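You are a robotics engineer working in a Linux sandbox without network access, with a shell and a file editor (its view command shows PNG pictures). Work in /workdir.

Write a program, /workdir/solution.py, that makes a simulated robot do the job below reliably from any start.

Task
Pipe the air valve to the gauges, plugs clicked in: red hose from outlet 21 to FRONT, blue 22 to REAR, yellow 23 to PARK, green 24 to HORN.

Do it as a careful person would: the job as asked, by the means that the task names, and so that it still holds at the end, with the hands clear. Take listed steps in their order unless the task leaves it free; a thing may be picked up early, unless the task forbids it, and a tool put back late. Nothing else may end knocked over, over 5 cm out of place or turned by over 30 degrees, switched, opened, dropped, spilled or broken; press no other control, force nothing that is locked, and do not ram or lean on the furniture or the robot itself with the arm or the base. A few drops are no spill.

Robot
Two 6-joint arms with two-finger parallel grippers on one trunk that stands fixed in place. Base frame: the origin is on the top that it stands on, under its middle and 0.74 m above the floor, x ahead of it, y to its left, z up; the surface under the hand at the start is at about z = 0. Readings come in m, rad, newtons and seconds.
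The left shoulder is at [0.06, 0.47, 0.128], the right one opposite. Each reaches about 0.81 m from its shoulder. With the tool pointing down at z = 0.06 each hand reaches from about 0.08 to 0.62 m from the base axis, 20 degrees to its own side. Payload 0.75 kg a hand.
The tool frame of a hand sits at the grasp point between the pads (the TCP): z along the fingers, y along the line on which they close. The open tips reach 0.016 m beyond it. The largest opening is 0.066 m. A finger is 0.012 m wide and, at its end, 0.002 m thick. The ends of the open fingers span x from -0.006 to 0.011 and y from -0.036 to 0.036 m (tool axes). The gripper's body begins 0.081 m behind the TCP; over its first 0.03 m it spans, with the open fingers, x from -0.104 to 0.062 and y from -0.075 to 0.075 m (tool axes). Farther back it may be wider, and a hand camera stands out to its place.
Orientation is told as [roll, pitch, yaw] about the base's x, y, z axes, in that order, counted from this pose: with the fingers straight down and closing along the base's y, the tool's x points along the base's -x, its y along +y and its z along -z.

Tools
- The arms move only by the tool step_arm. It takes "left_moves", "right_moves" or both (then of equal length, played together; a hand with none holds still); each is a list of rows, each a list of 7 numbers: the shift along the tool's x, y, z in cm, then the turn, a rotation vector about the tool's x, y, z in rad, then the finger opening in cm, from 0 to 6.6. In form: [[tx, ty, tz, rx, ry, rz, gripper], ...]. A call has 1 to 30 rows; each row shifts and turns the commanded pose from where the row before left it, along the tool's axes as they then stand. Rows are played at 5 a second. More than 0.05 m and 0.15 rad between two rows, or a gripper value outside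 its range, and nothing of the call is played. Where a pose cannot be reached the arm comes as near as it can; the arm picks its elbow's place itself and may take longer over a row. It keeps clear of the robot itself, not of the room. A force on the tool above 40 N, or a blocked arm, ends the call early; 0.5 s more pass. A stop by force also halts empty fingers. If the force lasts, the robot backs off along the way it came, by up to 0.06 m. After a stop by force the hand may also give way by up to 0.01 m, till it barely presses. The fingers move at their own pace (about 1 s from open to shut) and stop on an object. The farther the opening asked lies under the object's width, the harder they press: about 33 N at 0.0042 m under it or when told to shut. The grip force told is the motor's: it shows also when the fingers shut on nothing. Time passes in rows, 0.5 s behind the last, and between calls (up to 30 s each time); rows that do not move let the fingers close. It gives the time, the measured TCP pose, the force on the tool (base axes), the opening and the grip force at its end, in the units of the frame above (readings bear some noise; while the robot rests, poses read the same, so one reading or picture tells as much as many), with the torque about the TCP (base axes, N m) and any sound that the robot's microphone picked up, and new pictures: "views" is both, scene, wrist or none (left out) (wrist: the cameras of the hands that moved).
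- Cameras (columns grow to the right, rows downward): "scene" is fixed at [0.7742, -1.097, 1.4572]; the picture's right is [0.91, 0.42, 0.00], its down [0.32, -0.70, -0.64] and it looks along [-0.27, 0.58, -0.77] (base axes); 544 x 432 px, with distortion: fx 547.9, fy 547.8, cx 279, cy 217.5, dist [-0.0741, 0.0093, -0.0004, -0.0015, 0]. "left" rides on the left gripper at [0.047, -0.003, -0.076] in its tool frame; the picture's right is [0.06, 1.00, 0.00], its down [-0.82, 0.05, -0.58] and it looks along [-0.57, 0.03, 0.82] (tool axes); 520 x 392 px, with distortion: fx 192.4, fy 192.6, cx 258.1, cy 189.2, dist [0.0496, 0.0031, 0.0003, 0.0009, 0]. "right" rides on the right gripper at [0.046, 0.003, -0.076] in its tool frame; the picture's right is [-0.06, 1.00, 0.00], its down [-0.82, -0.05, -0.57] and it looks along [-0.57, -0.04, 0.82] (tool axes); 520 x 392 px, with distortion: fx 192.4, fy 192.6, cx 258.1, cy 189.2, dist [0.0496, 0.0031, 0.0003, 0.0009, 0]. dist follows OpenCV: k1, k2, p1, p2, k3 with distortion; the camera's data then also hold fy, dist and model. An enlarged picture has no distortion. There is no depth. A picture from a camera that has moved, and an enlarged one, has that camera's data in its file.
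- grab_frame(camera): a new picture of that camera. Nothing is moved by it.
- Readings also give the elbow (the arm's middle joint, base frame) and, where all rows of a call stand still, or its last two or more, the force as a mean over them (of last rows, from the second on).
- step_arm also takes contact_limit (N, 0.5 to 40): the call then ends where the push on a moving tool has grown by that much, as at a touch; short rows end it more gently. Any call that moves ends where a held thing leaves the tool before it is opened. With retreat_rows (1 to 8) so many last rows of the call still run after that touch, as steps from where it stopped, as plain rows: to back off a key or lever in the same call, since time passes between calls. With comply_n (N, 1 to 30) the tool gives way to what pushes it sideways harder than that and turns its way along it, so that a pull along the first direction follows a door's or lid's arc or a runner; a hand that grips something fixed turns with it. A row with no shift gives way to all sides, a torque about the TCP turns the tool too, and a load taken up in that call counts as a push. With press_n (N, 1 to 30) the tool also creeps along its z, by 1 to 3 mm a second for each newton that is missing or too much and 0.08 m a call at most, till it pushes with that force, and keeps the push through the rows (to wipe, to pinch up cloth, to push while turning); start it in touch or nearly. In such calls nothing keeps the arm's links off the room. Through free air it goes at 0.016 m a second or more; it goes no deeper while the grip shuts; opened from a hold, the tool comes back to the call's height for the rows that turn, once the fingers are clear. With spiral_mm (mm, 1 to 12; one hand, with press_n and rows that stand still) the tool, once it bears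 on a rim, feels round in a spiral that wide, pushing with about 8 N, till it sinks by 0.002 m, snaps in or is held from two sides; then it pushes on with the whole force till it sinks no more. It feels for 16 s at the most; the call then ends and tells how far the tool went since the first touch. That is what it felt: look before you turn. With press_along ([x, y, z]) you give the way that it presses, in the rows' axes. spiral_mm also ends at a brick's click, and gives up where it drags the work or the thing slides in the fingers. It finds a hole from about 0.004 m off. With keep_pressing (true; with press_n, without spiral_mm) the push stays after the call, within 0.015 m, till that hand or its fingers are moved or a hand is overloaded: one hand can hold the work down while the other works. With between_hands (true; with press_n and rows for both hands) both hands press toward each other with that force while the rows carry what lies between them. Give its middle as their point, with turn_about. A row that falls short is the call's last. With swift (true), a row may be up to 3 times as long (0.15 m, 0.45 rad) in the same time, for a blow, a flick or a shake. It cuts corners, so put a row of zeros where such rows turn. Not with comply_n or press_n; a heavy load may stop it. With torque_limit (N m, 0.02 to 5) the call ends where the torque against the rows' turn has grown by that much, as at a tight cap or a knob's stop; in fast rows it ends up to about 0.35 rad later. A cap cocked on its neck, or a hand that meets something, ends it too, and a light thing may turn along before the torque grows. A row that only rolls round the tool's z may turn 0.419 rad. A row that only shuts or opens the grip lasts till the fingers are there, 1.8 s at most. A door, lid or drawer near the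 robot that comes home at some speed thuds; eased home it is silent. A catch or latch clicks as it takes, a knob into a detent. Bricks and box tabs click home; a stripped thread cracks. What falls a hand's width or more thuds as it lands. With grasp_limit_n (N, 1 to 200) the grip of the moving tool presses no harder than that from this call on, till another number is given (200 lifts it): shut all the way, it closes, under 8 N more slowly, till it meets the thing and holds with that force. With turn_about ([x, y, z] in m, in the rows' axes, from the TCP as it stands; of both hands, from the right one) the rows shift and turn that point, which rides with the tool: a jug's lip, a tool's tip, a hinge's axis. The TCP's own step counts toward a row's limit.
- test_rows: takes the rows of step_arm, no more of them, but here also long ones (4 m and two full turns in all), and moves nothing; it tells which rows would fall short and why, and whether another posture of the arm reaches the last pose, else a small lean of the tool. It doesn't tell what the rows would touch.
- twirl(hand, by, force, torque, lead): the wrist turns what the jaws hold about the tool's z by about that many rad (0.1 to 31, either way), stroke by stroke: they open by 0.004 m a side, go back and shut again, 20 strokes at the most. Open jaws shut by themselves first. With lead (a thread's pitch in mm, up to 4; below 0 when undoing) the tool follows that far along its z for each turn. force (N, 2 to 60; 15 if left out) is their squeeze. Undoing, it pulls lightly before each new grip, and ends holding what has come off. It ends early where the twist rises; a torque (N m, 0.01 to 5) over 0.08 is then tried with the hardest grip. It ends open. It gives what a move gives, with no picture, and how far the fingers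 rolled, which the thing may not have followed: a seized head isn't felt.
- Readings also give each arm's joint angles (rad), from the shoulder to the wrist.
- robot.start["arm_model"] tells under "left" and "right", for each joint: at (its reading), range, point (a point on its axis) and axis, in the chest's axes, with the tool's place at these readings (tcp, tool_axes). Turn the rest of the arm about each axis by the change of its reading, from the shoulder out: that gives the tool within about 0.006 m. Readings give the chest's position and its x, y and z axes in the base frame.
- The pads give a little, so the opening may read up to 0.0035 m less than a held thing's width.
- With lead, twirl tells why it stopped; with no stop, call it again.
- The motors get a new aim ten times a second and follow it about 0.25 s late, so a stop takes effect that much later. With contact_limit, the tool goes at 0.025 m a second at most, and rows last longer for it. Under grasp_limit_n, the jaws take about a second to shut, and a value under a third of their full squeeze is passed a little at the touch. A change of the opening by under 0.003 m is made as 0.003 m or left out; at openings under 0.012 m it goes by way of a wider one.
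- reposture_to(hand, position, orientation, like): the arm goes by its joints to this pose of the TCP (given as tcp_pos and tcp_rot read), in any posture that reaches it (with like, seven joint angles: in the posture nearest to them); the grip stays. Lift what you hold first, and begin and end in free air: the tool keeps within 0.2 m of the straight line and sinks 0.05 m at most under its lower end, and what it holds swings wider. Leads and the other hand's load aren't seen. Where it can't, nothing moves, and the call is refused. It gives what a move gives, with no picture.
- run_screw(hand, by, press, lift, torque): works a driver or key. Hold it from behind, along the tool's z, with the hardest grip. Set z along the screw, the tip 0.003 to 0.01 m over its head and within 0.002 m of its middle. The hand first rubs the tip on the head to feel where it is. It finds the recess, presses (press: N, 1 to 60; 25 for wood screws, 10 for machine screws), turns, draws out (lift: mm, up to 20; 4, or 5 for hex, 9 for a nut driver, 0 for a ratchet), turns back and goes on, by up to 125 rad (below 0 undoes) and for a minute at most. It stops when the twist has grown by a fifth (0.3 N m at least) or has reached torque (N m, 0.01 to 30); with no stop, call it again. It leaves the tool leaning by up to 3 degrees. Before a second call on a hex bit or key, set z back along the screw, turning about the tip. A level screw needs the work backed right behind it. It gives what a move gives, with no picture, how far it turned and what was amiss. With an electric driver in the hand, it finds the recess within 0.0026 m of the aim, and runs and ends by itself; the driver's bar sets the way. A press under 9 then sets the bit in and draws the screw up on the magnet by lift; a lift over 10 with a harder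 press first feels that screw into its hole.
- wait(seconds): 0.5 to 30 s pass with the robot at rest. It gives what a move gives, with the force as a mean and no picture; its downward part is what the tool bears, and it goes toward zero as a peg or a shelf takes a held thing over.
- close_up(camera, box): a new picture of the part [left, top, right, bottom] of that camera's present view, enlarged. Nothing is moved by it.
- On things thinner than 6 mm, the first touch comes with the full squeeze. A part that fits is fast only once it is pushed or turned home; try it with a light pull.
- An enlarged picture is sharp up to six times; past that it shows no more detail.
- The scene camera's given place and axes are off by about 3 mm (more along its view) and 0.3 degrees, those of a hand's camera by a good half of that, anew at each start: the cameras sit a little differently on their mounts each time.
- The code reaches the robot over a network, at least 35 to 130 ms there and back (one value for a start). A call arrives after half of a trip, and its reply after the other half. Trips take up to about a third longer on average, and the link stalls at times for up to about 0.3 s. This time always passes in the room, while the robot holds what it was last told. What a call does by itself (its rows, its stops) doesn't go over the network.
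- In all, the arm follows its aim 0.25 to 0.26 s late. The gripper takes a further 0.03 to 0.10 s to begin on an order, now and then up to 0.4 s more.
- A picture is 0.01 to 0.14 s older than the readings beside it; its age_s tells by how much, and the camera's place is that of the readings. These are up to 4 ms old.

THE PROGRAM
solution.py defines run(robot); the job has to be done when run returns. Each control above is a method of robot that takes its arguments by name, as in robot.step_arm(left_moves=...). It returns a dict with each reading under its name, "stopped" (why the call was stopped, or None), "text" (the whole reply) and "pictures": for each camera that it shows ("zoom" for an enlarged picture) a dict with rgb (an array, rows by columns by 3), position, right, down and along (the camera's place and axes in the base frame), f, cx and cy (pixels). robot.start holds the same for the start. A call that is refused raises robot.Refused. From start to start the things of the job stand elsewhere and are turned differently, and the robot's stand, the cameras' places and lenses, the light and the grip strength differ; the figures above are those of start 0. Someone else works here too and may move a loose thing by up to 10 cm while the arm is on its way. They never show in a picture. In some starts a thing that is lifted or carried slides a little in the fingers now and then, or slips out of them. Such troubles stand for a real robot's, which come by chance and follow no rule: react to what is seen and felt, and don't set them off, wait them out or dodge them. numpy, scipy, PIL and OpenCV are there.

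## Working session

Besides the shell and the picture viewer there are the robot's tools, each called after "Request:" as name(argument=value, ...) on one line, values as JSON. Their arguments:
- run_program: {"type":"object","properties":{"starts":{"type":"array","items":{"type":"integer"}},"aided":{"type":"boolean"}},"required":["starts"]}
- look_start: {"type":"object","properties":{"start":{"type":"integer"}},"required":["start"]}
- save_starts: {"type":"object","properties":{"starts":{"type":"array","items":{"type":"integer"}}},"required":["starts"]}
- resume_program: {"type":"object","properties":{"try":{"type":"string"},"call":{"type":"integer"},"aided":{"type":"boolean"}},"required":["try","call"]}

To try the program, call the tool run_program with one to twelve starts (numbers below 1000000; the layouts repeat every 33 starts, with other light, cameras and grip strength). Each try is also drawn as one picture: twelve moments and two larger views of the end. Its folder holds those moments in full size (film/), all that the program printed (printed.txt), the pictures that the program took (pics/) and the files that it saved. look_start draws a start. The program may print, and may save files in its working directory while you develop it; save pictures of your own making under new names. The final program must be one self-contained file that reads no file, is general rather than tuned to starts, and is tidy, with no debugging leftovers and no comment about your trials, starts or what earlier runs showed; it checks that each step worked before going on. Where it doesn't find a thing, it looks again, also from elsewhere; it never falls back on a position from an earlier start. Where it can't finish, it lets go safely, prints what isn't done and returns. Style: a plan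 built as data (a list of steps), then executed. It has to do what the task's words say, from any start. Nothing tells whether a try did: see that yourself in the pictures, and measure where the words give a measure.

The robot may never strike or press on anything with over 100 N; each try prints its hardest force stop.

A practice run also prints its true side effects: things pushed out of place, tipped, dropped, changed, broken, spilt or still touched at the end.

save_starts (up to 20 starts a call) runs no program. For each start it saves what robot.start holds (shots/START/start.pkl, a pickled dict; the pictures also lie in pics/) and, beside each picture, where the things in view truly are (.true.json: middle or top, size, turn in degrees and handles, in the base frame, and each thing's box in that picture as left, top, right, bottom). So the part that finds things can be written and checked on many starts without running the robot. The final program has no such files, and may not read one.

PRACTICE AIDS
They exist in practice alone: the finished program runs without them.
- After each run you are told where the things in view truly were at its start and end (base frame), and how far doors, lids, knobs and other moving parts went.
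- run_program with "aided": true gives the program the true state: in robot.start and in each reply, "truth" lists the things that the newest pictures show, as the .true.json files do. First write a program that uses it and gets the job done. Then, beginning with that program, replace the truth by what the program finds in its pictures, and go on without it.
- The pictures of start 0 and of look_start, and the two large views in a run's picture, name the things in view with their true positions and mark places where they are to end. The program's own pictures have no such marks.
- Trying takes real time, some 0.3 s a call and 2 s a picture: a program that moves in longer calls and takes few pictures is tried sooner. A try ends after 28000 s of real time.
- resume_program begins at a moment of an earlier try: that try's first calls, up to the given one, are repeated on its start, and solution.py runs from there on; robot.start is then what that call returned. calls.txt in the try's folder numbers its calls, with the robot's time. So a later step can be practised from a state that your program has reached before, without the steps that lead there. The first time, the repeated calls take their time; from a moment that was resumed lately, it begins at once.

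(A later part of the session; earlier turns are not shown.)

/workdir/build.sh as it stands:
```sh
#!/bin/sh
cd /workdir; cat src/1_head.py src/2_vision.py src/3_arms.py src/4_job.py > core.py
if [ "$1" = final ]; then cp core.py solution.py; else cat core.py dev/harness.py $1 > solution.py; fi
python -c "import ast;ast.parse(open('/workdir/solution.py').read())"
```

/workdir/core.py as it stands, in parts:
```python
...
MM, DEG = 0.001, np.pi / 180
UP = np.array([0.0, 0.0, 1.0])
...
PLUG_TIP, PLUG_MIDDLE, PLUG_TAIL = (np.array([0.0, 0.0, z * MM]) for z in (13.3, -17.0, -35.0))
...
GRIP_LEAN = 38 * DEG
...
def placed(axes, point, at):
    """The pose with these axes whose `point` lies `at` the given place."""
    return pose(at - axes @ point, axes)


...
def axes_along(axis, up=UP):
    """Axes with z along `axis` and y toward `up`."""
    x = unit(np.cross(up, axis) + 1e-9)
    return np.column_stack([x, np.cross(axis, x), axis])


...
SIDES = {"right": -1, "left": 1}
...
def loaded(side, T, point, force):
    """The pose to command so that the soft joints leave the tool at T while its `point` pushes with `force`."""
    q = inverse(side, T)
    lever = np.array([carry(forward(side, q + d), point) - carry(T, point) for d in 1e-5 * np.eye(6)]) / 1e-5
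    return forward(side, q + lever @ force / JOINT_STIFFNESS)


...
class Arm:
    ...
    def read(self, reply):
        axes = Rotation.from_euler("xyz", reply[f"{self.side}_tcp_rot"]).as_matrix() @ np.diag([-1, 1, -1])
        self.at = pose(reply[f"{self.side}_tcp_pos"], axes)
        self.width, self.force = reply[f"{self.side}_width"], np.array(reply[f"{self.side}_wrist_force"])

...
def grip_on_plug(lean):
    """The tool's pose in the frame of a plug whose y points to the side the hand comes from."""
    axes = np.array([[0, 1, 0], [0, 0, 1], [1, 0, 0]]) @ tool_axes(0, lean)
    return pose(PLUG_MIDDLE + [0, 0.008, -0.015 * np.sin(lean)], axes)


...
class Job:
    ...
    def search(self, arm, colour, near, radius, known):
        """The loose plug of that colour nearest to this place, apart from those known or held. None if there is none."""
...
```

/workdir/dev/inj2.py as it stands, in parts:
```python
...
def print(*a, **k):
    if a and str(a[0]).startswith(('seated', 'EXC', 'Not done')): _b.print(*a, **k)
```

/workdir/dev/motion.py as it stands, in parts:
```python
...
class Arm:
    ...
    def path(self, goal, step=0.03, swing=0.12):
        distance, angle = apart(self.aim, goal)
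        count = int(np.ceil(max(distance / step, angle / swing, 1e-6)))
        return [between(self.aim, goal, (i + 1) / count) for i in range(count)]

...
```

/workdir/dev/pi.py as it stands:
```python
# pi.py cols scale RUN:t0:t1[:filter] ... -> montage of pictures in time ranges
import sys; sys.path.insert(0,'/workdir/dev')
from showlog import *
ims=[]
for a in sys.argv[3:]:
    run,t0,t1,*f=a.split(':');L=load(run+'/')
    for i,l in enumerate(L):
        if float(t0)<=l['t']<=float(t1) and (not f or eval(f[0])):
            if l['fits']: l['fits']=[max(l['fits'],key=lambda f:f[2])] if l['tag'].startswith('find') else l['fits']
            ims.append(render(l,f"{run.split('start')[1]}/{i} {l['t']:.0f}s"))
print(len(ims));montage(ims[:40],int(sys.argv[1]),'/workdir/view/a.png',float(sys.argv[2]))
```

View /workdir/runs/061_start407/film.png

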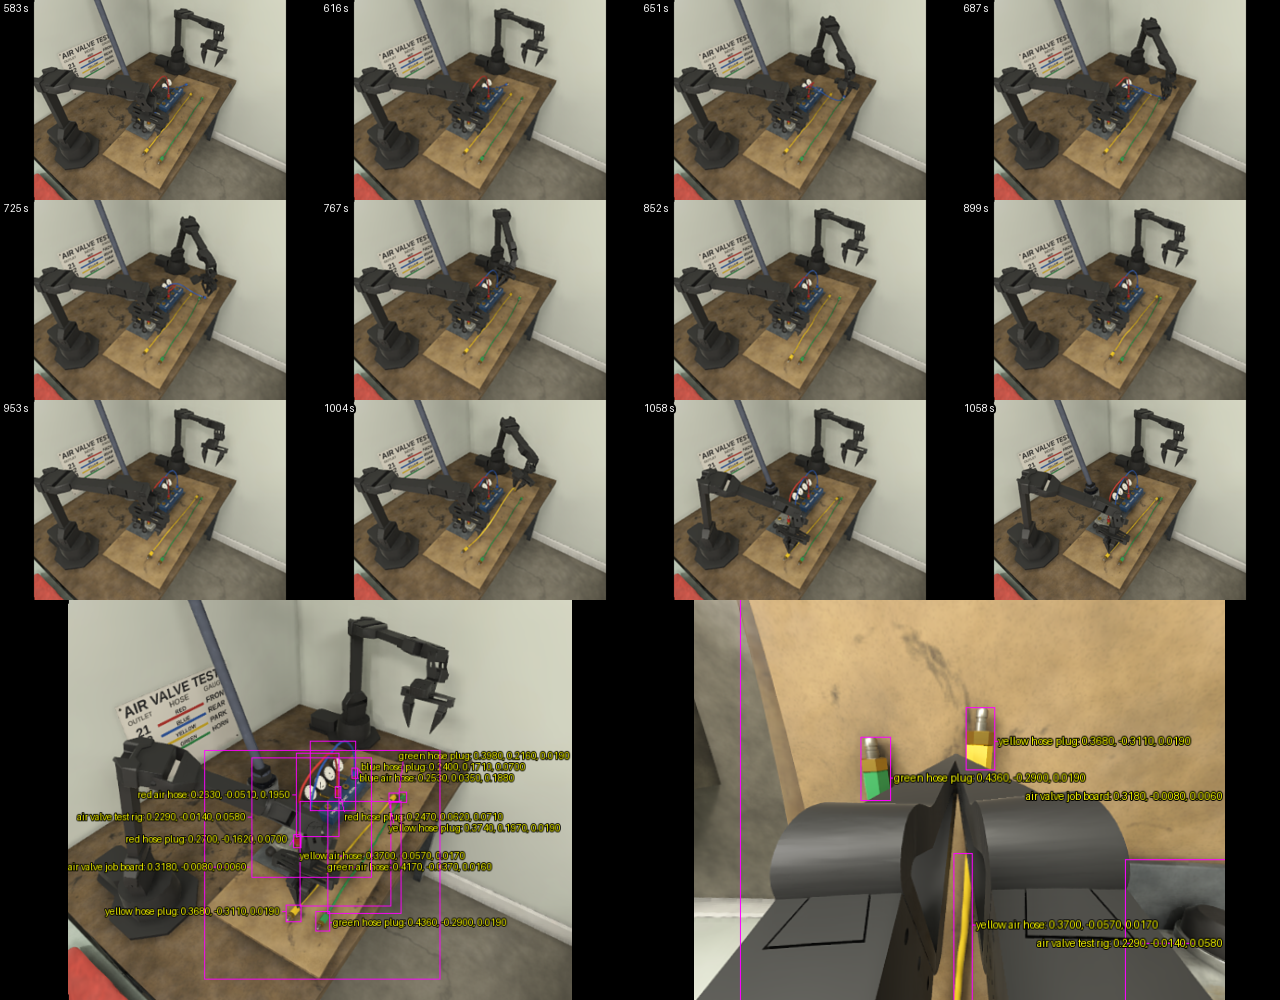

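```bash
cd /workdir; dev/tr.sh 061_start407 911 932; echo; dev/tr.sh 061_start407 976 995; cat dev/tr.sh
```

```text
911     pic 64 plug q 0.68 d [ 1.  -5.9 -0.1] rot [-0.8  0.6 -0.7]
911     pic 65 plug q 0.64 d [-0.   0.3  0.5] rot [2.2 0.2 0.1]
911   held [20.2 -0.4 25.7] 50.5 off [-0.6 -0.9 -5.7] w 0.0154 TRUE z 0.019 tilt 91
911   gripped right z 0.0198 F [-3.6 -0.8 13.4]
911 STEP take yellow PARK call 434
914     moved left [0.5 1.  0.6]
914     pic 66 plug q 0.63 d [  9.5 -14.4  11.2] rot [ 1.6 -2.3 -0.7]
916     moved left [2.1 2.2 0.4]
916     pic 67 plug q 0.68 d [-1.  -1.6  0.5] rot [ 2.5 -0.2 -0.4]
928   settled [ 0.4  0.3 -0.3] 0.1
931     moved left [ 2.6 -5.6 22.2]
932     pic 68 plug q 0.63 d [ 2.6  3.5 -6. ] rot [ 0.5 -0.1  0.4]
932     pic 69 plug q 0.57 d [ 0.1  0.  -0.2] rot [ 0.2 -0.1  0. ]
932   held [13.   1.6 28.8] 52.6 off [ 1.8  7.  -1.6] w 0.0123 TRUE z 0.019 tilt 91
932 TROUBLE the left hand has a poor grip on the yellow plug
932 STEP retreat  call 445

976     pic 77 plug q 0.68 d [ 0.7 -5.2  0.2] rot [ 0.1  0.9 -0. ]
976     pic 78 plug q 0.64 d [-0.   0.3  0.4] rot [2.5 0.2 0.1]
976   held [19.3 -0.6 25.5] 49.4 off [-0.6 -1.2 -5. ] w 0.0154 TRUE z 0.019 tilt 91
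976   gripped right z 0.0198 F [-2.7  0.3  9.7]
976 STEP take yellow PARK call 470
980     moved left [-0.   0.3  3.9]
980     pic 79 plug q 0.63 d [  9.  -14.3  11.9] rot [ 4.2 -2.3 -0.5]
982     moved left [0.4 0.6 3.8]
982     pic 80 plug q 0.70 d [-0.4 -2.3 -0.4] rot [-0.1 -0.2 -0.3]
990   settled [-1.3  0.4 -0.4] 0.3
992     moved left [ 0.8 -4.6  8.7]
994     pic 81 plug q 0.69 d [2.5 1.5 1.1] rot [ 0.3 -1.6 -0.3]
994     pic 82 plug q 0.60 d [ 0.1 -0.6  0.8] rot [-3.5  0.2 -0.1]
994   held [16.   1.9 22.2] 48.8 off [ 1.8 -1.8 -0.4] w 0.0151 TRUE z 0.019 tilt 91
994   gripped left z 0.0319 F [-0.8 -0.1  4.5]
#!/bin/sh
# tr.sh RUN t0 t1 [grep -v pattern]
awk -v a=$2 -v b=$3 '$1+0>=a && $1+0<=b' /workdir/runs/$1*/trace.txt | grep -v "${4:-zzzz}" | cut -c1-190
```

```bash
cd /workdir; ./build.sh final; cat > /tmp/g.py <<'E'
import sys; sys.path.insert(0,'/workdir')
from core import *
for side,pts in (('left',[(0.37,0.24),(0.33,0.2),(0.45,0.28),(0.3,0.33),(0.25,0.33),(0.5,0.2)]),('right',[(0.37,-0.29),(0.33,-0.2),(0.45,-0.28),(0.3,-0.33)])):
  for x,y in pts:
    for lean in (GRIP_LEAN,15*DEG,0):
        plug=placed(axes_along(np.array([0,SIDES[side],0.])),PLUG_MIDDLE,np.array([x,y,0.0195]))
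        g=plug@grip_on_plug(lean)
        L=loaded(side,g,np.zeros(3),-16*UP)
        print(side,x,y,round(lean/DEG),((g[:3,3]-L[:3,3])*1000).round(1),end=' | ')
    print()
E
python /tmp/g.py; python dev/pi.py 4 0.6 "061_start407:911:932"
```

```text
left 0.37 0.24 38 [ 6.2 -1.  15.2] | left 0.37 0.24 15 [ 6.9 -3.7 14.2] | left 0.37 0.24 0 [ 7.7 -5.7 14.5] | 
left 0.33 0.2 38 [ 5.3 -1.5 14.8] | left 0.33 0.2 15 [ 6.  -4.5 13.9] | left 0.33 0.2 0 [ 6.8 -6.8 14.2] | 
left 0.45 0.28 38 [ 7.7 -0.1 18.7] | left 0.45 0.28 15 [ 8.4 -2.5 17.5] | left 0.45 0.28 0 [ 9.  -4.4 17.7] | 
left 0.3 0.33 38 [ 5.  -0.2  9. ] | left 0.3 0.33 15 [ 6.2 -2.8  8.3] | left 0.3 0.33 0 [ 7.4 -4.3  8.8] | 
left 0.25 0.33 38 [ 3.9 -0.2  7.2] | left 0.25 0.33 15 [ 5.2 -3.2  6.6] | left 0.25 0.33 0 [ 6.6 -4.9  7.2] | 
left 0.5 0.2 38 [ 6.6 -0.2 25.1] | left 0.5 0.2 15 [ 8.2 -2.9 23.9] | left 0.5 0.2 0 [ 8.8 -5.4 24. ] | 
right 0.37 -0.29 38 [ 6.4  0.5 13.5] | right 0.37 -0.29 15 [ 7.2  3.  12.5] | right 0.37 -0.29 0 [ 8.1  4.7 12.8] | 
right 0.33 -0.2 38 [ 5.3  1.5 14.8] | right 0.33 -0.2 15 [ 6.   4.5 13.9] | right 0.33 -0.2 0 [ 6.8  6.8 14.2] | 
right 0.45 -0.28 38 [ 7.7  0.1 18.7] | right 0.45 -0.28 15 [ 8.4  2.5 17.5] | right 0.45 -0.28 0 [ 9.   4.4 17.7] | 
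right 0.3 -0.33 38 [5.  0.2 9. ] | right 0.3 -0.33 15 [6.2 2.8 8.3] | right 0.3 -0.33 0 [7.4 4.3 8.8] | 
4
```

View /workdir/view/a.png

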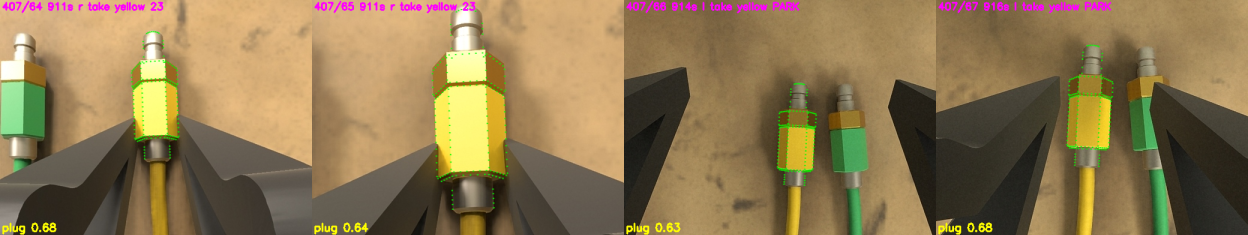

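```bash
cd /workdir; ./build.sh final; cmp core.py solution.py && wc -l solution.py; python - <<'E'
import ast,re
s=open('/workdir/solution.py').read()
t=ast.parse(s)
names=set()
for n in ast.walk(t):
    if isinstance(n,(ast.FunctionDef,ast.ClassDef)): names.add(n.name)
for n in t.body:
    if isinstance(n,ast.Assign):
        for x in ast.walk(n.targets[0]):
            if isinstance(x,ast.Name): names.add(x.id)
print('unused', [n for n in names if len(re.findall(r'\b'+n+r'\b',s))<2])
print('max line',max(map(len,s.split('\n'))))
print([l for l in s.split('\n') if re.search(r'open\(|truth|pickle|trial|debug|start \d|run \d',l)])
E
cp solution.py /tmp/final_062.py
```

```text
1276 solution.py
unused ['run']
max line 129
[]
```

Request:
run_program(starts=[429,432,435,438,439,440,442,443,445,450,453,459], aided=false)

```text
start 429: the program ran to its end; ended at 690 s after 300 calls; force stops 0; side effects: none; picture: runs/062_start429/film.png
truly, at the start (base frame, m): red air hose middle [0.403, 0.028, 0.016]; red hose plug middle [0.418, -0.225, 0.019], turned -86.0 degrees; red hose plug middle [0.39, 0.281, 0.019], turned -85.0 degrees; blue air hose middle [0.483, 0.033, 0.016]; blue hose plug middle [0.498, -0.22, 0.019], turned -86.0 degrees; blue hose plug middle [0.47, 0.286, 0.019], turned -85.0 degrees; yellow air hose middle [0.367, -0.038, 0.016]; yellow hose plug middle [0.381, -0.291, 0.019], turned -86.0 degrees; yellow hose plug middle [0.353, 0.215, 0.019], turned -85.0 degrees; green air hose middle [0.446, -0.033, 0.016]; green hose plug middle [0.461, -0.286, 0.019], turned -86.0 degrees; green hose plug middle [0.433, 0.22, 0.019], turned -85.0 degrees; air valve test rig middle [0.26, -0.012, 0.058], turned 93.0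 degrees; air valve job board middle [0.347, -0.007, 0.006], turned 93.0 degrees
truly, at the end (base frame, m): red air hose middle [0.281, -0.05, 0.195]; red hose plug middle [0.296, -0.162, 0.07], turned 85.0 degrees; red hose plug middle [0.275, 0.063, 0.07], turned 81.0 degrees; blue air hose middle [0.273, 0.034, 0.189]; blue hose plug middle [0.293, -0.102, 0.07], turned 40.0 degrees; blue hose plug middle [0.27, 0.172, 0.071], turned 99.0 degrees; yellow air hose middle [0.265, -0.079, 0.198]; yellow hose plug middle [0.236, -0.165, 0.07], turned 92.0 degrees; yellow hose plug middle [0.278, 0.008, 0.07], turned 31.0 degrees; green air hose middle [0.256, 0.006, 0.195]; green hose plug middle [0.233, -0.105, 0.07], turned 31.0 degrees; green hose plug middle [0.273, 0.117, 0.07], turned 30.0 degrees; air valve test rig middle [0.257, -0.014, 0.058], turned 93.0 degrees; air valve job board middle [0.347, -0.007, 0.006], turned 93.0 degrees

start 432: the program ran to its end; ended at 679 s after 300 calls; force stops 0; side effects: none; picture: runs/062_start432/film.png
truly, at the start (base frame, m): red air hose middle [0.392, 0.069, 0.016]; red hose plug middle [0.383, -0.184, 0.019], turned -92.0 degrees; red hose plug middle [0.403, 0.322, 0.019], turned -91.0 degrees; blue air hose middle [0.472, 0.066, 0.016]; blue hose plug middle [0.463, -0.187, 0.019], turned -91.0 degrees; blue hose plug middle [0.483, 0.319, 0.019], turned -91.0 degrees; yellow air hose middle [0.35, 0.007, 0.016]; yellow hose plug middle [0.34, -0.247, 0.019], turned -92.0 degrees; yellow hose plug middle [0.36, 0.26, 0.019], turned -91.0 degrees; green air hose middle [0.429, 0.003, 0.016]; green hose plug middle [0.42, -0.25, 0.019], turned -92.0 degrees; green hose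 plug middle [0.44, 0.257, 0.019], turned -91.0 degrees; air valve test rig middle [0.246, 0.043, 0.058], turned 88.0 degrees; air valve job board middle [0.333, 0.039, 0.006], turned 88.0 degrees
truly, at the end (base frame, m): red air hose middle [0.265, 0.003, 0.195]; red hose plug middle [0.269, -0.11, 0.07], turned 64.0 degrees; red hose plug middle [0.269, 0.115, 0.07], turned 70.0 degrees; blue air hose middle [0.264, 0.088, 0.188]; blue hose plug middle [0.272, -0.05, 0.07], turned 54.0 degrees; blue hose plug middle [0.274, 0.225, 0.07], turned 86.0 degrees; yellow air hose middle [0.246, -0.024, 0.199]; yellow hose plug middle [0.209, -0.108, 0.07], turned 73.0 degrees; yellow hose plug middle [0.267, 0.06, 0.071], turned 23.0 degrees; green air hose middle [0.244, 0.061, 0.195]; green hose plug middle [0.212, -0.048, 0.07], turned 8.0 degrees; green hose plug middle [0.272, 0.17, 0.07], turned 22.0 degrees; air valve test rig middle [0.244, 0.041, 0.058], turned 87.0 degrees; air valve job board middle [0.333, 0.039, 0.006], turned 88.0 degrees

start 435: the program ran to its end; ended at 699 s after 305 calls; force stops 0; side effects: none; picture: runs/062_start435/film.png
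truly, at the start (base frame, m): red air hose middle [0.391, 0.036, 0.016]; red hose plug middle [0.401, -0.218, 0.019], turned -87.0 degrees; red hose plug middle [0.383, 0.289, 0.019], turned -86.0 degrees; blue air hose middle [0.471, 0.039, 0.016]; blue hose plug middle [0.481, -0.215, 0.019], turned -87.0 degrees; blue hose plug middle [0.463, 0.292, 0.019], turned -87.0 degrees; yellow air hose middle [0.353, -0.03, 0.016]; yellow hose plug middle [0.363, -0.283, 0.019], turned -87.0 degrees; yellow hose plug middle [0.345, 0.224, 0.019], turned -87.0 degrees; green air hose middle [0.433, -0.027, 0.016]; green hose plug middle [0.443, -0.28, 0.019], turned -87.0 degrees; green hose plug middle [0.425, 0.227, 0.019], turned -86.0 degrees; air valve test rig middle [0.247, -0.001, 0.058], turned 92.0 degrees; air valve job board middle [0.335, 0.002, 0.006], turned 92.0 degrees
truly, at the end (base frame, m): red air hose middle [0.268, -0.041, 0.195]; red hose plug middle [0.282, -0.153, 0.07], turned 67.0 degrees; red hose plug middle [0.265, 0.072, 0.07], turned 75.0 degrees; blue air hose middle [0.262, 0.044, 0.188]; blue hose plug middle [0.28, -0.093, 0.07], turned -1.0 degrees; blue hose plug middle [0.262, 0.182, 0.071], turned 88.0 degrees; yellow air hose middle [0.251, -0.068, 0.198]; yellow hose plug middle [0.222, -0.155, 0.07], turned 77.0 degrees; yellow hose plug middle [0.267, 0.017, 0.07], turned 25.0 degrees; green air hose middle [0.243, 0.017, 0.195]; green hose plug middle [0.219, -0.095, 0.07], turned 30.0 degrees; green hose plug middle [0.263, 0.127, 0.07], turned 24.0 degrees; air valve test rig middle [0.245, -0.004, 0.058], turned 92.0 degrees; air valve job board middle [0.334, 0.001, 0.006], turned 92.0 degrees

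start 438: the program ran to its end; ended at 733 s after 322 calls; force stops 0; side effects: none; picture: runs/062_start438/film.png
truly, at the start (base frame, m): red air hose middle [0.363, -0.013, 0.016]; red hose plug middle [0.377, -0.266, 0.019], turned -86.0 degrees; red hose plug middle [0.351, 0.241, 0.019], turned -85.0 degrees; blue air hose middle [0.443, -0.009, 0.016]; blue hose plug middle [0.457, -0.262, 0.019], turned -86.0 degrees; blue hose plug middle [0.431, 0.245, 0.019], turned -86.0 degrees; yellow air hose middle [0.327, -0.079, 0.016]; yellow hose plug middle [0.34, -0.332, 0.019], turned -86.0 degrees; yellow hose plug middle [0.315, 0.175, 0.019], turned -86.0 degrees; green air hose middle [0.407, -0.075, 0.016]; green hose plug middle [0.42, -0.328, 0.019], turned -86.0 degrees; green hose plug middle [0.395, 0.179, 0.019], turned -86.0 degrees; air valve job board middle [0.308, -0.047, 0.006], turned 93.0 degrees; air valve test rig middle [0.22, -0.052, 0.058], turned 93.0 degrees
truly, at the end (base frame, m): red air hose middle [0.242, -0.091, 0.195]; red hose plug middle [0.256, -0.203, 0.07], turned 71.0 degrees; red hose plug middle [0.237, 0.021, 0.071], turned 76.0 degrees; blue air hose middle [0.234, -0.007, 0.188]; blue hose plug middle [0.254, -0.143, 0.07], turned 60.0 degrees; blue hose plug middle [0.232, 0.131, 0.07], turned 112.0 degrees; yellow air hose middle [0.225, -0.12, 0.198]; yellow hose plug middle [0.196, -0.206, 0.07], turned 78.0 degrees; yellow hose plug middle [0.239, -0.034, 0.07], turned 10.0 degrees; green air hose middle [0.215, -0.033, 0.195]; green hose plug middle [0.194, -0.146, 0.07], turned 58.0 degrees; green hose plug middle [0.234, 0.076, 0.07], turned 26.0 degrees; air valve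 test rig middle [0.218, -0.055, 0.058], turned 92.0 degrees; air valve job board middle [0.307, -0.048, 0.006], turned 93.0 degrees

start 439: the program ran to its end; ended at 993 s after 406 calls; force stops 0; side effects: none; picture: runs/062_start439/film.png
truly, at the start (base frame, m): red air hose middle [0.382, 0.184, 0.016]; red hose plug middle [0.379, -0.07, 0.019], turned -90.0 degrees; red hose plug middle [0.387, 0.437, 0.019], turned -89.0 degrees; blue air hose middle [0.462, 0.182, 0.016]; blue hose plug middle [0.459, -0.071, 0.019], turned -90.0 degrees; blue hose plug middle [0.467, 0.436, 0.019], turned -89.0 degrees; yellow air hose middle [0.341, 0.12, 0.016]; yellow hose plug middle [0.338, -0.133, 0.019], turned -90.0 degrees; yellow hose plug middle [0.346, 0.374, 0.019], turned -89.0 degrees; green air hose middle [0.421, 0.119, 0.016]; green hose plug middle [0.418, -0.134, 0.019], turned -90.0 degrees; green hose plug middle [0.426, 0.372, 0.019], turned -89.0 degrees; air valve test rig middle [0.237, 0.154, 0.058], turned 89.0 degrees; air valve job board middle [0.325, 0.153, 0.006], turned 89.0 degrees
truly, at the end (base frame, m): red air hose middle [0.258, 0.114, 0.195]; red hose plug middle [0.265, 0.002, 0.07], turned 89.0 degrees; red hose plug middle [0.259, 0.228, 0.071], turned 73.0 degrees; blue air hose middle [0.255, 0.2, 0.188]; blue hose plug middle [0.266, 0.062, 0.07], turned 55.0 degrees; blue hose plug middle [0.261, 0.337, 0.07], turned 92.0 degrees; yellow air hose middle [0.24, 0.088, 0.199]; yellow hose plug middle [0.205, 0.003, 0.071], turned 79.0 degrees; yellow hose plug middle [0.259, 0.173, 0.07], turned 26.0 degrees; green air hose middle [0.235, 0.173, 0.195]; green hose plug middle [0.206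, 0.063, 0.07], turned 55.0 degrees; green hose plug middle [0.26, 0.282, 0.07], turned 25.0 degrees; air valve test rig middle [0.236, 0.153, 0.058], turned 89.0 degrees; air valve job board middle [0.324, 0.152, 0.006], turned 89.0 degrees

start 440: the program ran to its end; ended at 912 s after 387 calls; force stops 0; side effects: none; picture: runs/062_start440/film.png
truly, at the start (base frame, m): red air hose middle [0.373, 0.027, 0.016]; red hose plug middle [0.389, -0.226, 0.019], turned -86.0 degrees; red hose plug middle [0.357, 0.28, 0.019], turned -85.0 degrees; blue air hose middle [0.452, 0.032, 0.016]; blue hose plug middle [0.469, -0.22, 0.019], turned -85.0 degrees; blue hose plug middle [0.437, 0.286, 0.019], turned -85.0 degrees; yellow air hose middle [0.337, -0.039, 0.016]; yellow hose plug middle [0.353, -0.292, 0.019], turned -86.0 degrees; yellow hose plug middle [0.321, 0.214, 0.019], turned -85.0 degrees; green air hose middle [0.417, -0.034, 0.016]; green hose plug middle [0.433, -0.287, 0.019], turned -86.0 degrees; green hose plug middle [0.401, 0.219, 0.019], turned -85.0 degrees; air valve test rig middle [0.23, -0.014, 0.058], turned 94.0 degrees; air valve job board middle [0.317, -0.008, 0.006], turned 94.0 degrees
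truly, at the end (base frame, m): red air hose middle [0.252, -0.052, 0.195]; red hose plug middle [0.269, -0.164, 0.071], turned 73.0 degrees; red hose plug middle [0.246, 0.061, 0.07], turned 105.0 degrees; blue air hose middle [0.243, 0.032, 0.188]; blue hose plug middle [0.265, -0.103, 0.07], turned 61.0 degrees; blue hose plug middle [0.239, 0.17, 0.07], turned 115.0 degrees; yellow air hose middle [0.236, -0.08, 0.199]; yellow hose plug middle [0.209, -0.167, 0.07], turned 81.0 degrees; yellow hose plug middle [0.249, 0.006, 0.07], turned 28.0 degrees; green air hose middle [0.225, 0.005, 0.196]; green hose plug middle [0.205, -0.107, 0.071], turned 59.0 degrees; green hose plug middle [0.243, 0.115, 0.07], turned 29.0 degrees; air valve test rig middle [0.228, -0.016, 0.058], turned 93.0 degrees; air valve job board middle [0.317, -0.009, 0.006], turned 94.0 degrees
Step pick_up did not work: the plug slipped out of the left hand.

start 442: the program ran to its end; ended at 792 s after 346 calls; force stops 0; side effects: none; picture: runs/062_start442/film.png
truly, at the start (base frame, m): red air hose middle [0.398, 0.172, 0.016]; red hose plug middle [0.368, -0.08, 0.019], turned -96.0 degrees; red hose plug middle [0.429, 0.424, 0.019], turned -95.0 degrees; blue air hose middle [0.477, 0.163, 0.016]; blue hose plug middle [0.448, -0.089, 0.019], turned -96.0 degrees; blue hose plug middle [0.508, 0.414, 0.019], turned -95.0 degrees; yellow air hose middle [0.351, 0.113, 0.016]; yellow hose plug middle [0.321, -0.138, 0.019], turned -96.0 degrees; yellow hose plug middle [0.381, 0.365, 0.019], turned -95.0 degrees; green air hose middle [0.43, 0.104, 0.016]; green hose plug middle [0.4, -0.148, 0.019], turned -96.0 degrees; green hose plug middle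 [0.461, 0.355, 0.019], turned -95.0 degrees; air valve test rig middle [0.25, 0.158, 0.058], turned 83.0 degrees; air valve job board middle [0.337, 0.147, 0.006], turned 83.0 degrees
truly, at the end (base frame, m): red air hose middle [0.266, 0.117, 0.195]; red hose plug middle [0.263, 0.004, 0.07], turned 60.0 degrees; red hose plug middle [0.28, 0.229, 0.07], turned 66.0 degrees; blue air hose middle [0.272, 0.202, 0.188]; blue hose plug middle [0.27, 0.064, 0.07], turned 19.0 degrees; blue hose plug middle [0.293, 0.338, 0.07], turned 75.0 degrees; yellow air hose middle [0.245, 0.092, 0.199]; yellow hose plug middle [0.203, 0.011, 0.07], turned 69.0 degrees; yellow hose plug middle [0.273, 0.174, 0.071], turned 18.0 degrees; green air hose middle [0.249, 0.177, 0.195]; green hose plug middle [0.21, 0.071, 0.07], turned 49.0 degrees; green hose plug middle [0.286, 0.284, 0.071], turned 18.0 degrees; air valve test rig middle [0.249, 0.157, 0.058], turned 83.0 degrees; air valve job board middle [0.336, 0.147, 0.006], turned 83.0 degrees

start 443: the program ran to its end; ended at 844 s after 357 calls; force stops 0; side effects: none; picture: runs/062_start443/film.png
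truly, at the start (base frame, m): red air hose middle [0.385, 0.145, 0.016]; red hose plug middle [0.374, -0.109, 0.019], turned -92.0 degrees; red hose plug middle [0.397, 0.398, 0.019], turned -91.0 degrees; blue air hose middle [0.465, 0.141, 0.016]; blue hose plug middle [0.454, -0.112, 0.019], turned -92.0 degrees; blue hose plug middle [0.477, 0.394, 0.019], turned -91.0 degrees; yellow air hose middle [0.342, 0.083, 0.016]; yellow hose plug middle [0.331, -0.171, 0.019], turned -92.0 degrees; yellow hose plug middle [0.354, 0.336, 0.019], turned -91.0 degrees; green air hose middle [0.422, 0.079, 0.016]; green hose plug middle [0.411, -0.174, 0.019], turned -92.0 degrees; green hose plug middle [0.434, 0.332, 0.019], turned -91.0 degrees; air valve test rig middle [0.238, 0.119, 0.058], turned 87.0 degrees; air valve job board middle [0.326, 0.115, 0.006], turned 87.0 degrees
truly, at the end (base frame, m): red air hose middle [0.257, 0.081, 0.195]; red hose plug middle [0.262, -0.033, 0.071], turned 64.0 degrees; red hose plug middle [0.263, 0.193, 0.07], turned 71.0 degrees; blue air hose middle [0.258, 0.165, 0.188]; blue hose plug middle [0.265, 0.028, 0.07], turned -4.0 degrees; blue hose plug middle [0.268, 0.302, 0.07], turned 78.0 degrees; yellow air hose middle [0.238, 0.054, 0.198]; yellow hose plug middle [0.202, -0.03, 0.07], turned 73.0 degrees; yellow hose plug middle [0.26, 0.138, 0.07], turned -6.0 degrees; green air hose middle [0.237, 0.138, 0.196]; green hose plug middle [0.205, 0.03, 0.071], turned 5.0 degrees; green hose plug middle [0.265, 0.248, 0.07], turned 22.0 degrees; air valve test rig middle [0.237, 0.119, 0.058], turned 87.0 degrees; air valve job board middle [0.325, 0.115, 0.006], turned 87.0 degrees

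start 445: the program ran to its end; ended at 785 s after 332 calls; force stops 0; side effects: none; picture: runs/062_start445/film.png
truly, at the start (base frame, m): red air hose middle [0.409, -0.04, 0.016]; red hose plug middle [0.409, -0.293, 0.019], turned -89.0 degrees; red hose plug middle [0.409, 0.214, 0.019], turned -88.0 degrees; blue air hose middle [0.489, -0.04, 0.016]; blue hose plug middle [0.489, -0.293, 0.019], turned -89.0 degrees; blue hose plug middle [0.489, 0.214, 0.019], turned -89.0 degrees; yellow air hose middle [0.369, -0.104, 0.016]; yellow hose plug middle [0.369, -0.357, 0.019], turned -89.0 degrees; yellow hose plug middle [0.369, 0.15, 0.019], turned -89.0 degrees; green air hose middle [0.449, -0.104, 0.016]; green hose plug middle [0.449, -0.357, 0.019], turned -89.0 degrees; green hose plug middle [0.449, 0.15, 0.019], turned -88.0 degrees; air valve test rig middle [0.263, -0.071, 0.058], turned 90.0 degrees; air valve job board middle [0.351, -0.072, 0.006], turned 90.0 degrees
truly, at the end (base frame, m): red air hose middle [0.283, -0.111, 0.195]; red hose plug middle [0.293, -0.224, 0.07], turned 65.0 degrees; red hose plug middle [0.284, 0.002, 0.07], turned 100.0 degrees; blue air hose middle [0.28, -0.026, 0.188]; blue hose plug middle [0.293, -0.163, 0.07], turned 56.0 degrees; blue hose plug middle [0.285, 0.111, 0.07], turned 109.0 degrees; yellow air hose middle [0.265, -0.139, 0.199]; yellow hose plug middle [0.233, -0.223, 0.07], turned 75.0 degrees; yellow hose plug middle [0.284, -0.053, 0.07], turned 28.0 degrees; green air hose middle [0.26, -0.052, 0.195]; green hose plug middle [0.233, -0.163, 0.07], turned 55.0 degrees; green hose plug middle [0.285, 0.057, 0.07], turned 16.0 degrees; air valve test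 rig middle [0.262, -0.073, 0.058], turned 90.0 degrees; air valve job board middle [0.351, -0.072, 0.006], turned 90.0 degrees

start 450: the program ran to its end; ended at 697 s after 303 calls; force stops 0; side effects: none; picture: runs/062_start450/film.png
truly, at the start (base frame, m): red air hose middle [0.382, 0.004, 0.016]; red hose plug middle [0.399, -0.248, 0.019], turned -86.0 degrees; red hose plug middle [0.366, 0.257, 0.019], turned -85.0 degrees; blue air hose middle [0.462, 0.01, 0.016]; blue hose plug middle [0.479, -0.243, 0.019], turned -85.0 degrees; blue hose plug middle [0.446, 0.263, 0.019], turned -85.0 degrees; yellow air hose middle [0.346, -0.062, 0.016]; yellow hose plug middle [0.364, -0.315, 0.019], turned -86.0 degrees; yellow hose plug middle [0.331, 0.191, 0.019], turned -85.0 degrees; green air hose middle [0.426, -0.057, 0.016]; green hose plug middle [0.444, -0.31, 0.019], turned -86.0 degrees; green hose plug middle [0.411, 0.196, 0.019], turned -85.0 degrees; air valve test rig middle [0.239, -0.037, 0.058], turned 94.0 degrees; air valve job board middle [0.327, -0.031, 0.006], turned 94.0 degrees
truly, at the end (base frame, m): red air hose middle [0.26, -0.076, 0.195]; red hose plug middle [0.276, -0.187, 0.07], turned 91.0 degrees; red hose plug middle [0.254, 0.037, 0.071], turned 79.0 degrees; blue air hose middle [0.252, 0.009, 0.188]; blue hose plug middle [0.273, -0.127, 0.07], turned 59.0 degrees; blue hose plug middle [0.248, 0.147, 0.071], turned 114.0 degrees; yellow air hose middle [0.244, -0.104, 0.199]; yellow hose plug middle [0.216, -0.19, 0.07], turned 84.0 degrees; yellow hose plug middle [0.258, -0.017, 0.07], turned 31.0 degrees; green air hose middle [0.234, -0.018, 0.195]; green hose plug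 middle [0.213, -0.13, 0.07], turned 32.0 degrees; green hose plug middle [0.252, 0.092, 0.07], turned 30.0 degrees; air valve test rig middle [0.236, -0.039, 0.058], turned 93.0 degrees; air valve job board middle [0.327, -0.031, 0.006], turned 94.0 degrees

start 453: the program ran to its end; ended at 894 s after 390 calls; force stops 0; side effects: none; picture: runs/062_start453/film.png
truly, at the start (base frame, m): red air hose middle [0.412, 0.156, 0.016]; red hose plug middle [0.394, -0.097, 0.019], turned -94.0 degrees; red hose plug middle [0.432, 0.409, 0.019], turned -93.0 degrees; blue air hose middle [0.492, 0.15, 0.016]; blue hose plug middle [0.474, -0.103, 0.019], turned -93.0 degrees; blue hose plug middle [0.512, 0.403, 0.019], turned -93.0 degrees; yellow air hose middle [0.367, 0.095, 0.016]; yellow hose plug middle [0.349, -0.158, 0.019], turned -94.0 degrees; yellow hose plug middle [0.387, 0.348, 0.019], turned -93.0 degrees; green air hose middle [0.447, 0.089, 0.016]; green hose plug middle [0.429, -0.164, 0.019], turned -94.0 degrees; green hose plug middle [0.467, 0.342, 0.019], turned -93.0 degrees; air valve test rig middle [0.265, 0.135, 0.058], turned 86.0 degrees; air valve job board middle [0.353, 0.128, 0.006], turned 86.0 degrees
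truly, at the end (base frame, m): red air hose middle [0.283, 0.094, 0.195]; red hose plug middle [0.285, -0.018, 0.071], turned 121.0 degrees; red hose plug middle [0.292, 0.207, 0.07], turned 70.0 degrees; blue air hose middle [0.285, 0.18, 0.188]; blue hose plug middle [0.289, 0.042, 0.07], turned 52.0 degrees; blue hose plug middle [0.3, 0.317, 0.071], turned 92.0 degrees; yellow air hose middle [0.263, 0.068, 0.198]; yellow hose plug middle [0.225, -0.014, 0.07], turned 132.0 degrees; yellow hose plug middle [0.288, 0.153, 0.07], turned 23.0 degrees; green air hose middle [0.263, 0.155, 0.195]; green hose plug middle [0.23, 0.047, 0.07], turned 51.0 degrees; green hose plug middle [0.296, 0.262, 0.071], turned 24.0 degrees; air valve test rig middle [0.264, 0.134, 0.058], turned 86.0 degrees; air valve job board middle [0.353, 0.128, 0.006], turned 86.0 degrees
Step pick_up did not work: the right hand has a poor grip on the blue plug.

start 459: the program ran to its end; ended at 700 s after 304 calls; force stops 0; side effects: none; picture: runs/062_start459/film.png
truly, at the start (base frame, m): red air hose middle [0.394, 0.01, 0.016]; red hose plug middle [0.423, -0.242, 0.019], turned -83.0 degrees; red hose plug middle [0.367, 0.262, 0.019], turned -82.0 degrees; blue air hose middle [0.474, 0.019, 0.016]; blue hose plug middle [0.503, -0.233, 0.019], turned -83.0 degrees; blue hose plug middle [0.447, 0.271, 0.019], turned -82.0 degrees; yellow air hose middle [0.362, -0.058, 0.016]; yellow hose plug middle [0.39, -0.31, 0.019], turned -83.0 degrees; yellow hose plug middle [0.335, 0.194, 0.019], turned -82.0 degrees; green air hose middle [0.441, -0.049, 0.016]; green hose plug middle [0.47, -0.301, 0.019], turned -83.0 degrees; green hose plug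 middle [0.414, 0.203, 0.019], turned -82.0 degrees; air valve test rig middle [0.254, -0.037, 0.058], turned 96.0 degrees; air valve job board middle [0.341, -0.028, 0.006], turned 96.0 degrees
truly, at the end (base frame, m): red air hose middle [0.277, -0.076, 0.195]; red hose plug middle [0.298, -0.186, 0.07], turned 90.0 degrees; red hose plug middle [0.265, 0.037, 0.07], turned 106.0 degrees; blue air hose middle [0.265, 0.01, 0.188]; blue hose plug middle [0.291, -0.126, 0.07], turned 37.0 degrees; blue hose plug middle [0.254, 0.147, 0.07], turned 118.0 degrees; yellow air hose middle [0.261, -0.104, 0.199]; yellow hose plug middle [0.238, -0.192, 0.07], turned 82.0 degrees; yellow hose plug middle [0.271, -0.017, 0.07], turned 33.0 degrees; green air hose middle [0.248, -0.019, 0.195]; green hose plug middle [0.232, -0.132, 0.07], turned 37.0 degrees; green hose plug middle [0.26, 0.092, 0.07], turned 29.0 degrees; air valve test rig middle [0.251, -0.039, 0.058], turned 96.0 degrees; air valve job board middle [0.34, -0.028, 0.006], turned 96.0 degrees
```

```bash
cd /workdir; cmp solution.py /tmp/final_062.py && echo "solution.py = tested build"; cmp solution.py runs/062_start429/solution.py && echo same-as-run; for d in runs/062_*; do echo "$d: $(cat $d/printed.txt | tr '\n' '|')  snaps: $(grep -c snap $d/calls.txt)"; done
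cat > /tmp/chk.py <<'E'
import numpy as np
P={'red':[(.034,-.152),(.024,.073)],'blue':[(.034,-.092),(.024,.183)],'yellow':[(-.026,-.152),(.024,.018)],'green':[(-.026,-.092),(.024,.128)]}
# start: rig x, y, turn; then true end places of red, blue, yellow, green plugs (valve end, gauge end), from the reply of run_program
D={429:(.257,-.014,93,[.296,-.162,.275,.063,.293,-.102,.27,.172,.236,-.165,.278,.008,.233,-.105,.273,.117]),
432:(.244,.041,87,[.269,-.11,.269,.115,.272,-.05,.274,.225,.209,-.108,.267,.06,.212,-.048,.272,.17]),
435:(.245,-.004,92,[.282,-.153,.265,.072,.28,-.093,.262,.182,.222,-.155,.267,.017,.219,-.095,.263,.127]),
438:(.218,-.055,92,[.256,-.203,.237,.021,.254,-.143,.232,.131,.196,-.206,.239,-.034,.194,-.146,.234,.076]),
439:(.236,.153,89,[.265,.002,.259,.228,.266,.062,.261,.337,.205,.003,.259,.173,.206,.063,.26,.282]),
440:(.228,-.016,93,[.269,-.164,.246,.061,.265,-.103,.239,.17,.209,-.167,.249,.006,.205,-.107,.243,.115]),
442:(.249,.157,83,[.263,.004,.28,.229,.27,.064,.293,.338,.203,.011,.273,.174,.21,.071,.286,.284]),
443:(.237,.119,87,[.262,-.033,.263,.193,.265,.028,.268,.302,.202,-.03,.26,.138,.205,.03,.265,.248]),
445:(.262,-.073,90,[.293,-.224,.284,.002,.293,-.163,.285,.111,.233,-.223,.284,-.053,.233,-.163,.285,.057]),
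450:(.236,-.039,93,[.276,-.187,.254,.037,.273,-.127,.248,.147,.216,-.19,.258,-.017,.213,-.13,.252,.092]),
453:(.264,.134,86,[.285,-.018,.292,.207,.289,.042,.3,.317,.225,-.014,.288,.153,.23,.047,.296,.262]),
459:(.251,-.039,96,[.298,-.186,.265,.037,.291,-.126,.254,.147,.238,-.192,.271,-.017,.232,-.132,.26,.092])}
want=np.array([p for c in P for p in P[c]])
for s,(x,y,t,v) in D.items():
    a=np.radians(t-90);R=np.array([[np.cos(a),-np.sin(a)],[np.sin(a),np.cos(a)]])
    e=np.linalg.norm((np.reshape(v,(8,2))-[x,y])@R-want,axis=1)*1000
    print(s,'largest distance from its own port, mm:',e.max().round(1))
E
python /tmp/chk.py
```

```text
solution.py = tested build
same-as-run
runs/062_start429:   snaps: 0
runs/062_start432:   snaps: 0
runs/062_start435:   snaps: 0
runs/062_start438:   snaps: 0
runs/062_start439:   snaps: 0
runs/062_start440: Step pick_up did not work: the plug slipped out of the left hand.|  snaps: 0
runs/062_start442:   snaps: 0
runs/062_start443:   snaps: 0
runs/062_start445:   snaps: 0
runs/062_start450:   snaps: 0
runs/062_start453: Step pick_up did not work: the right hand has a poor grip on the blue plug.|  snaps: 0
runs/062_start459:   snaps: 0
429 largest distance from its own port, mm: 3.7
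432 largest distance from its own port, mm: 4.3
435 largest distance from its own port, mm: 3.7
438 largest distance from its own port, mm: 4.3
439 largest distance from its own port, mm: 3.3
440 largest distance from its own port, mm: 3.9
442 largest distance from its own port, mm: 3.8
443 largest distance from its own port, mm: 3.6
445 largest distance from its own port, mm: 3.6
450 largest distance from its own port, mm: 3.1
453 largest distance from its own port, mm: 3.4
459 largest distance from its own port, mm: 3.6
```

View /workdir/runs/062_start439/film.png

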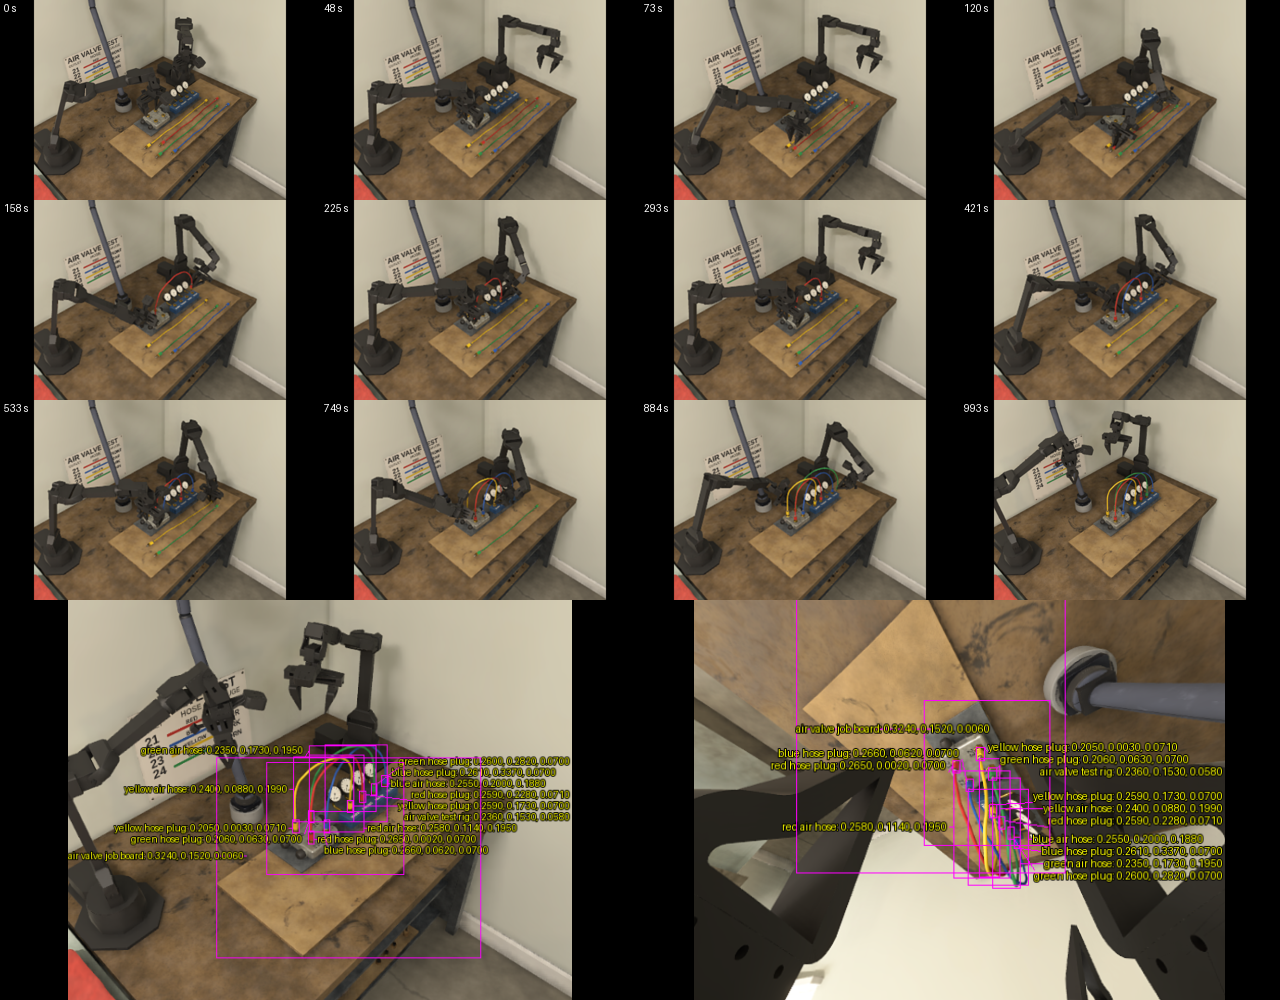

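View /workdir/runs/062_start440/film.png

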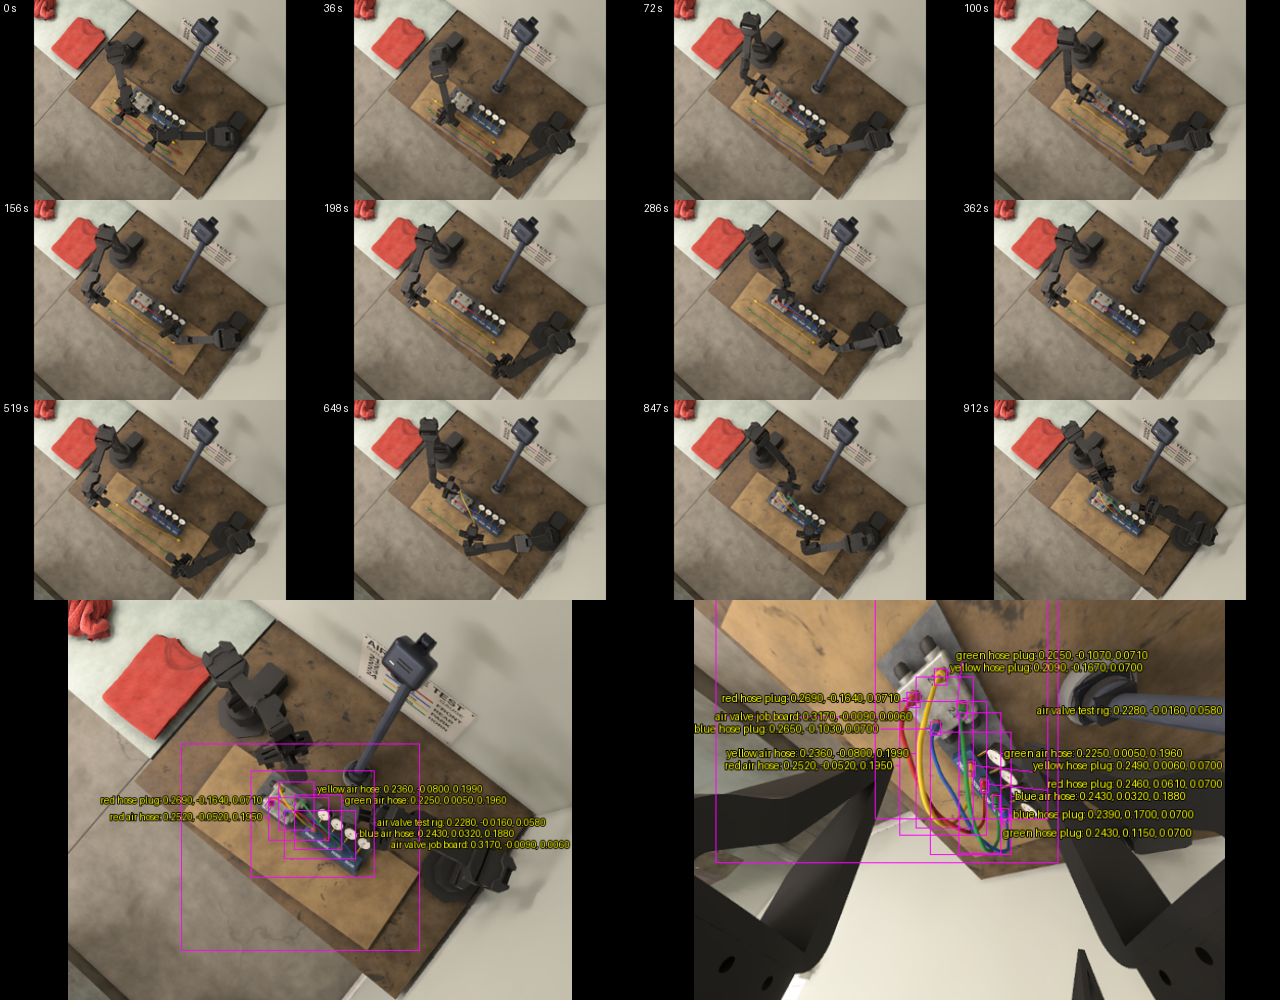

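```bash
cd /workdir; head -5 runs/062_start440/calls.txt | cut -c1-200; echo ...; grep -n -i "left the tool\|stopped\|heard\|thud" runs/062_*/calls.txt | cut -c1-220 | head; echo "--- a logged run in which snaps were heard: trace vs calls.txt"; grep -c "heard: snap" runs/061_start407/trace.txt; grep -c snap runs/061_start407/calls.txt; grep -l "Not done" runs/062_*/printed.txt | wc -l
```

```text
1 1.4 s step_arm
2 1.5 s close_up
3 2.1 s close_up
4 4.3 s step_arm
5 4.3 s close_up
...
--- a logged run in which snaps were heard: trace vs calls.txt
1
0
0
```

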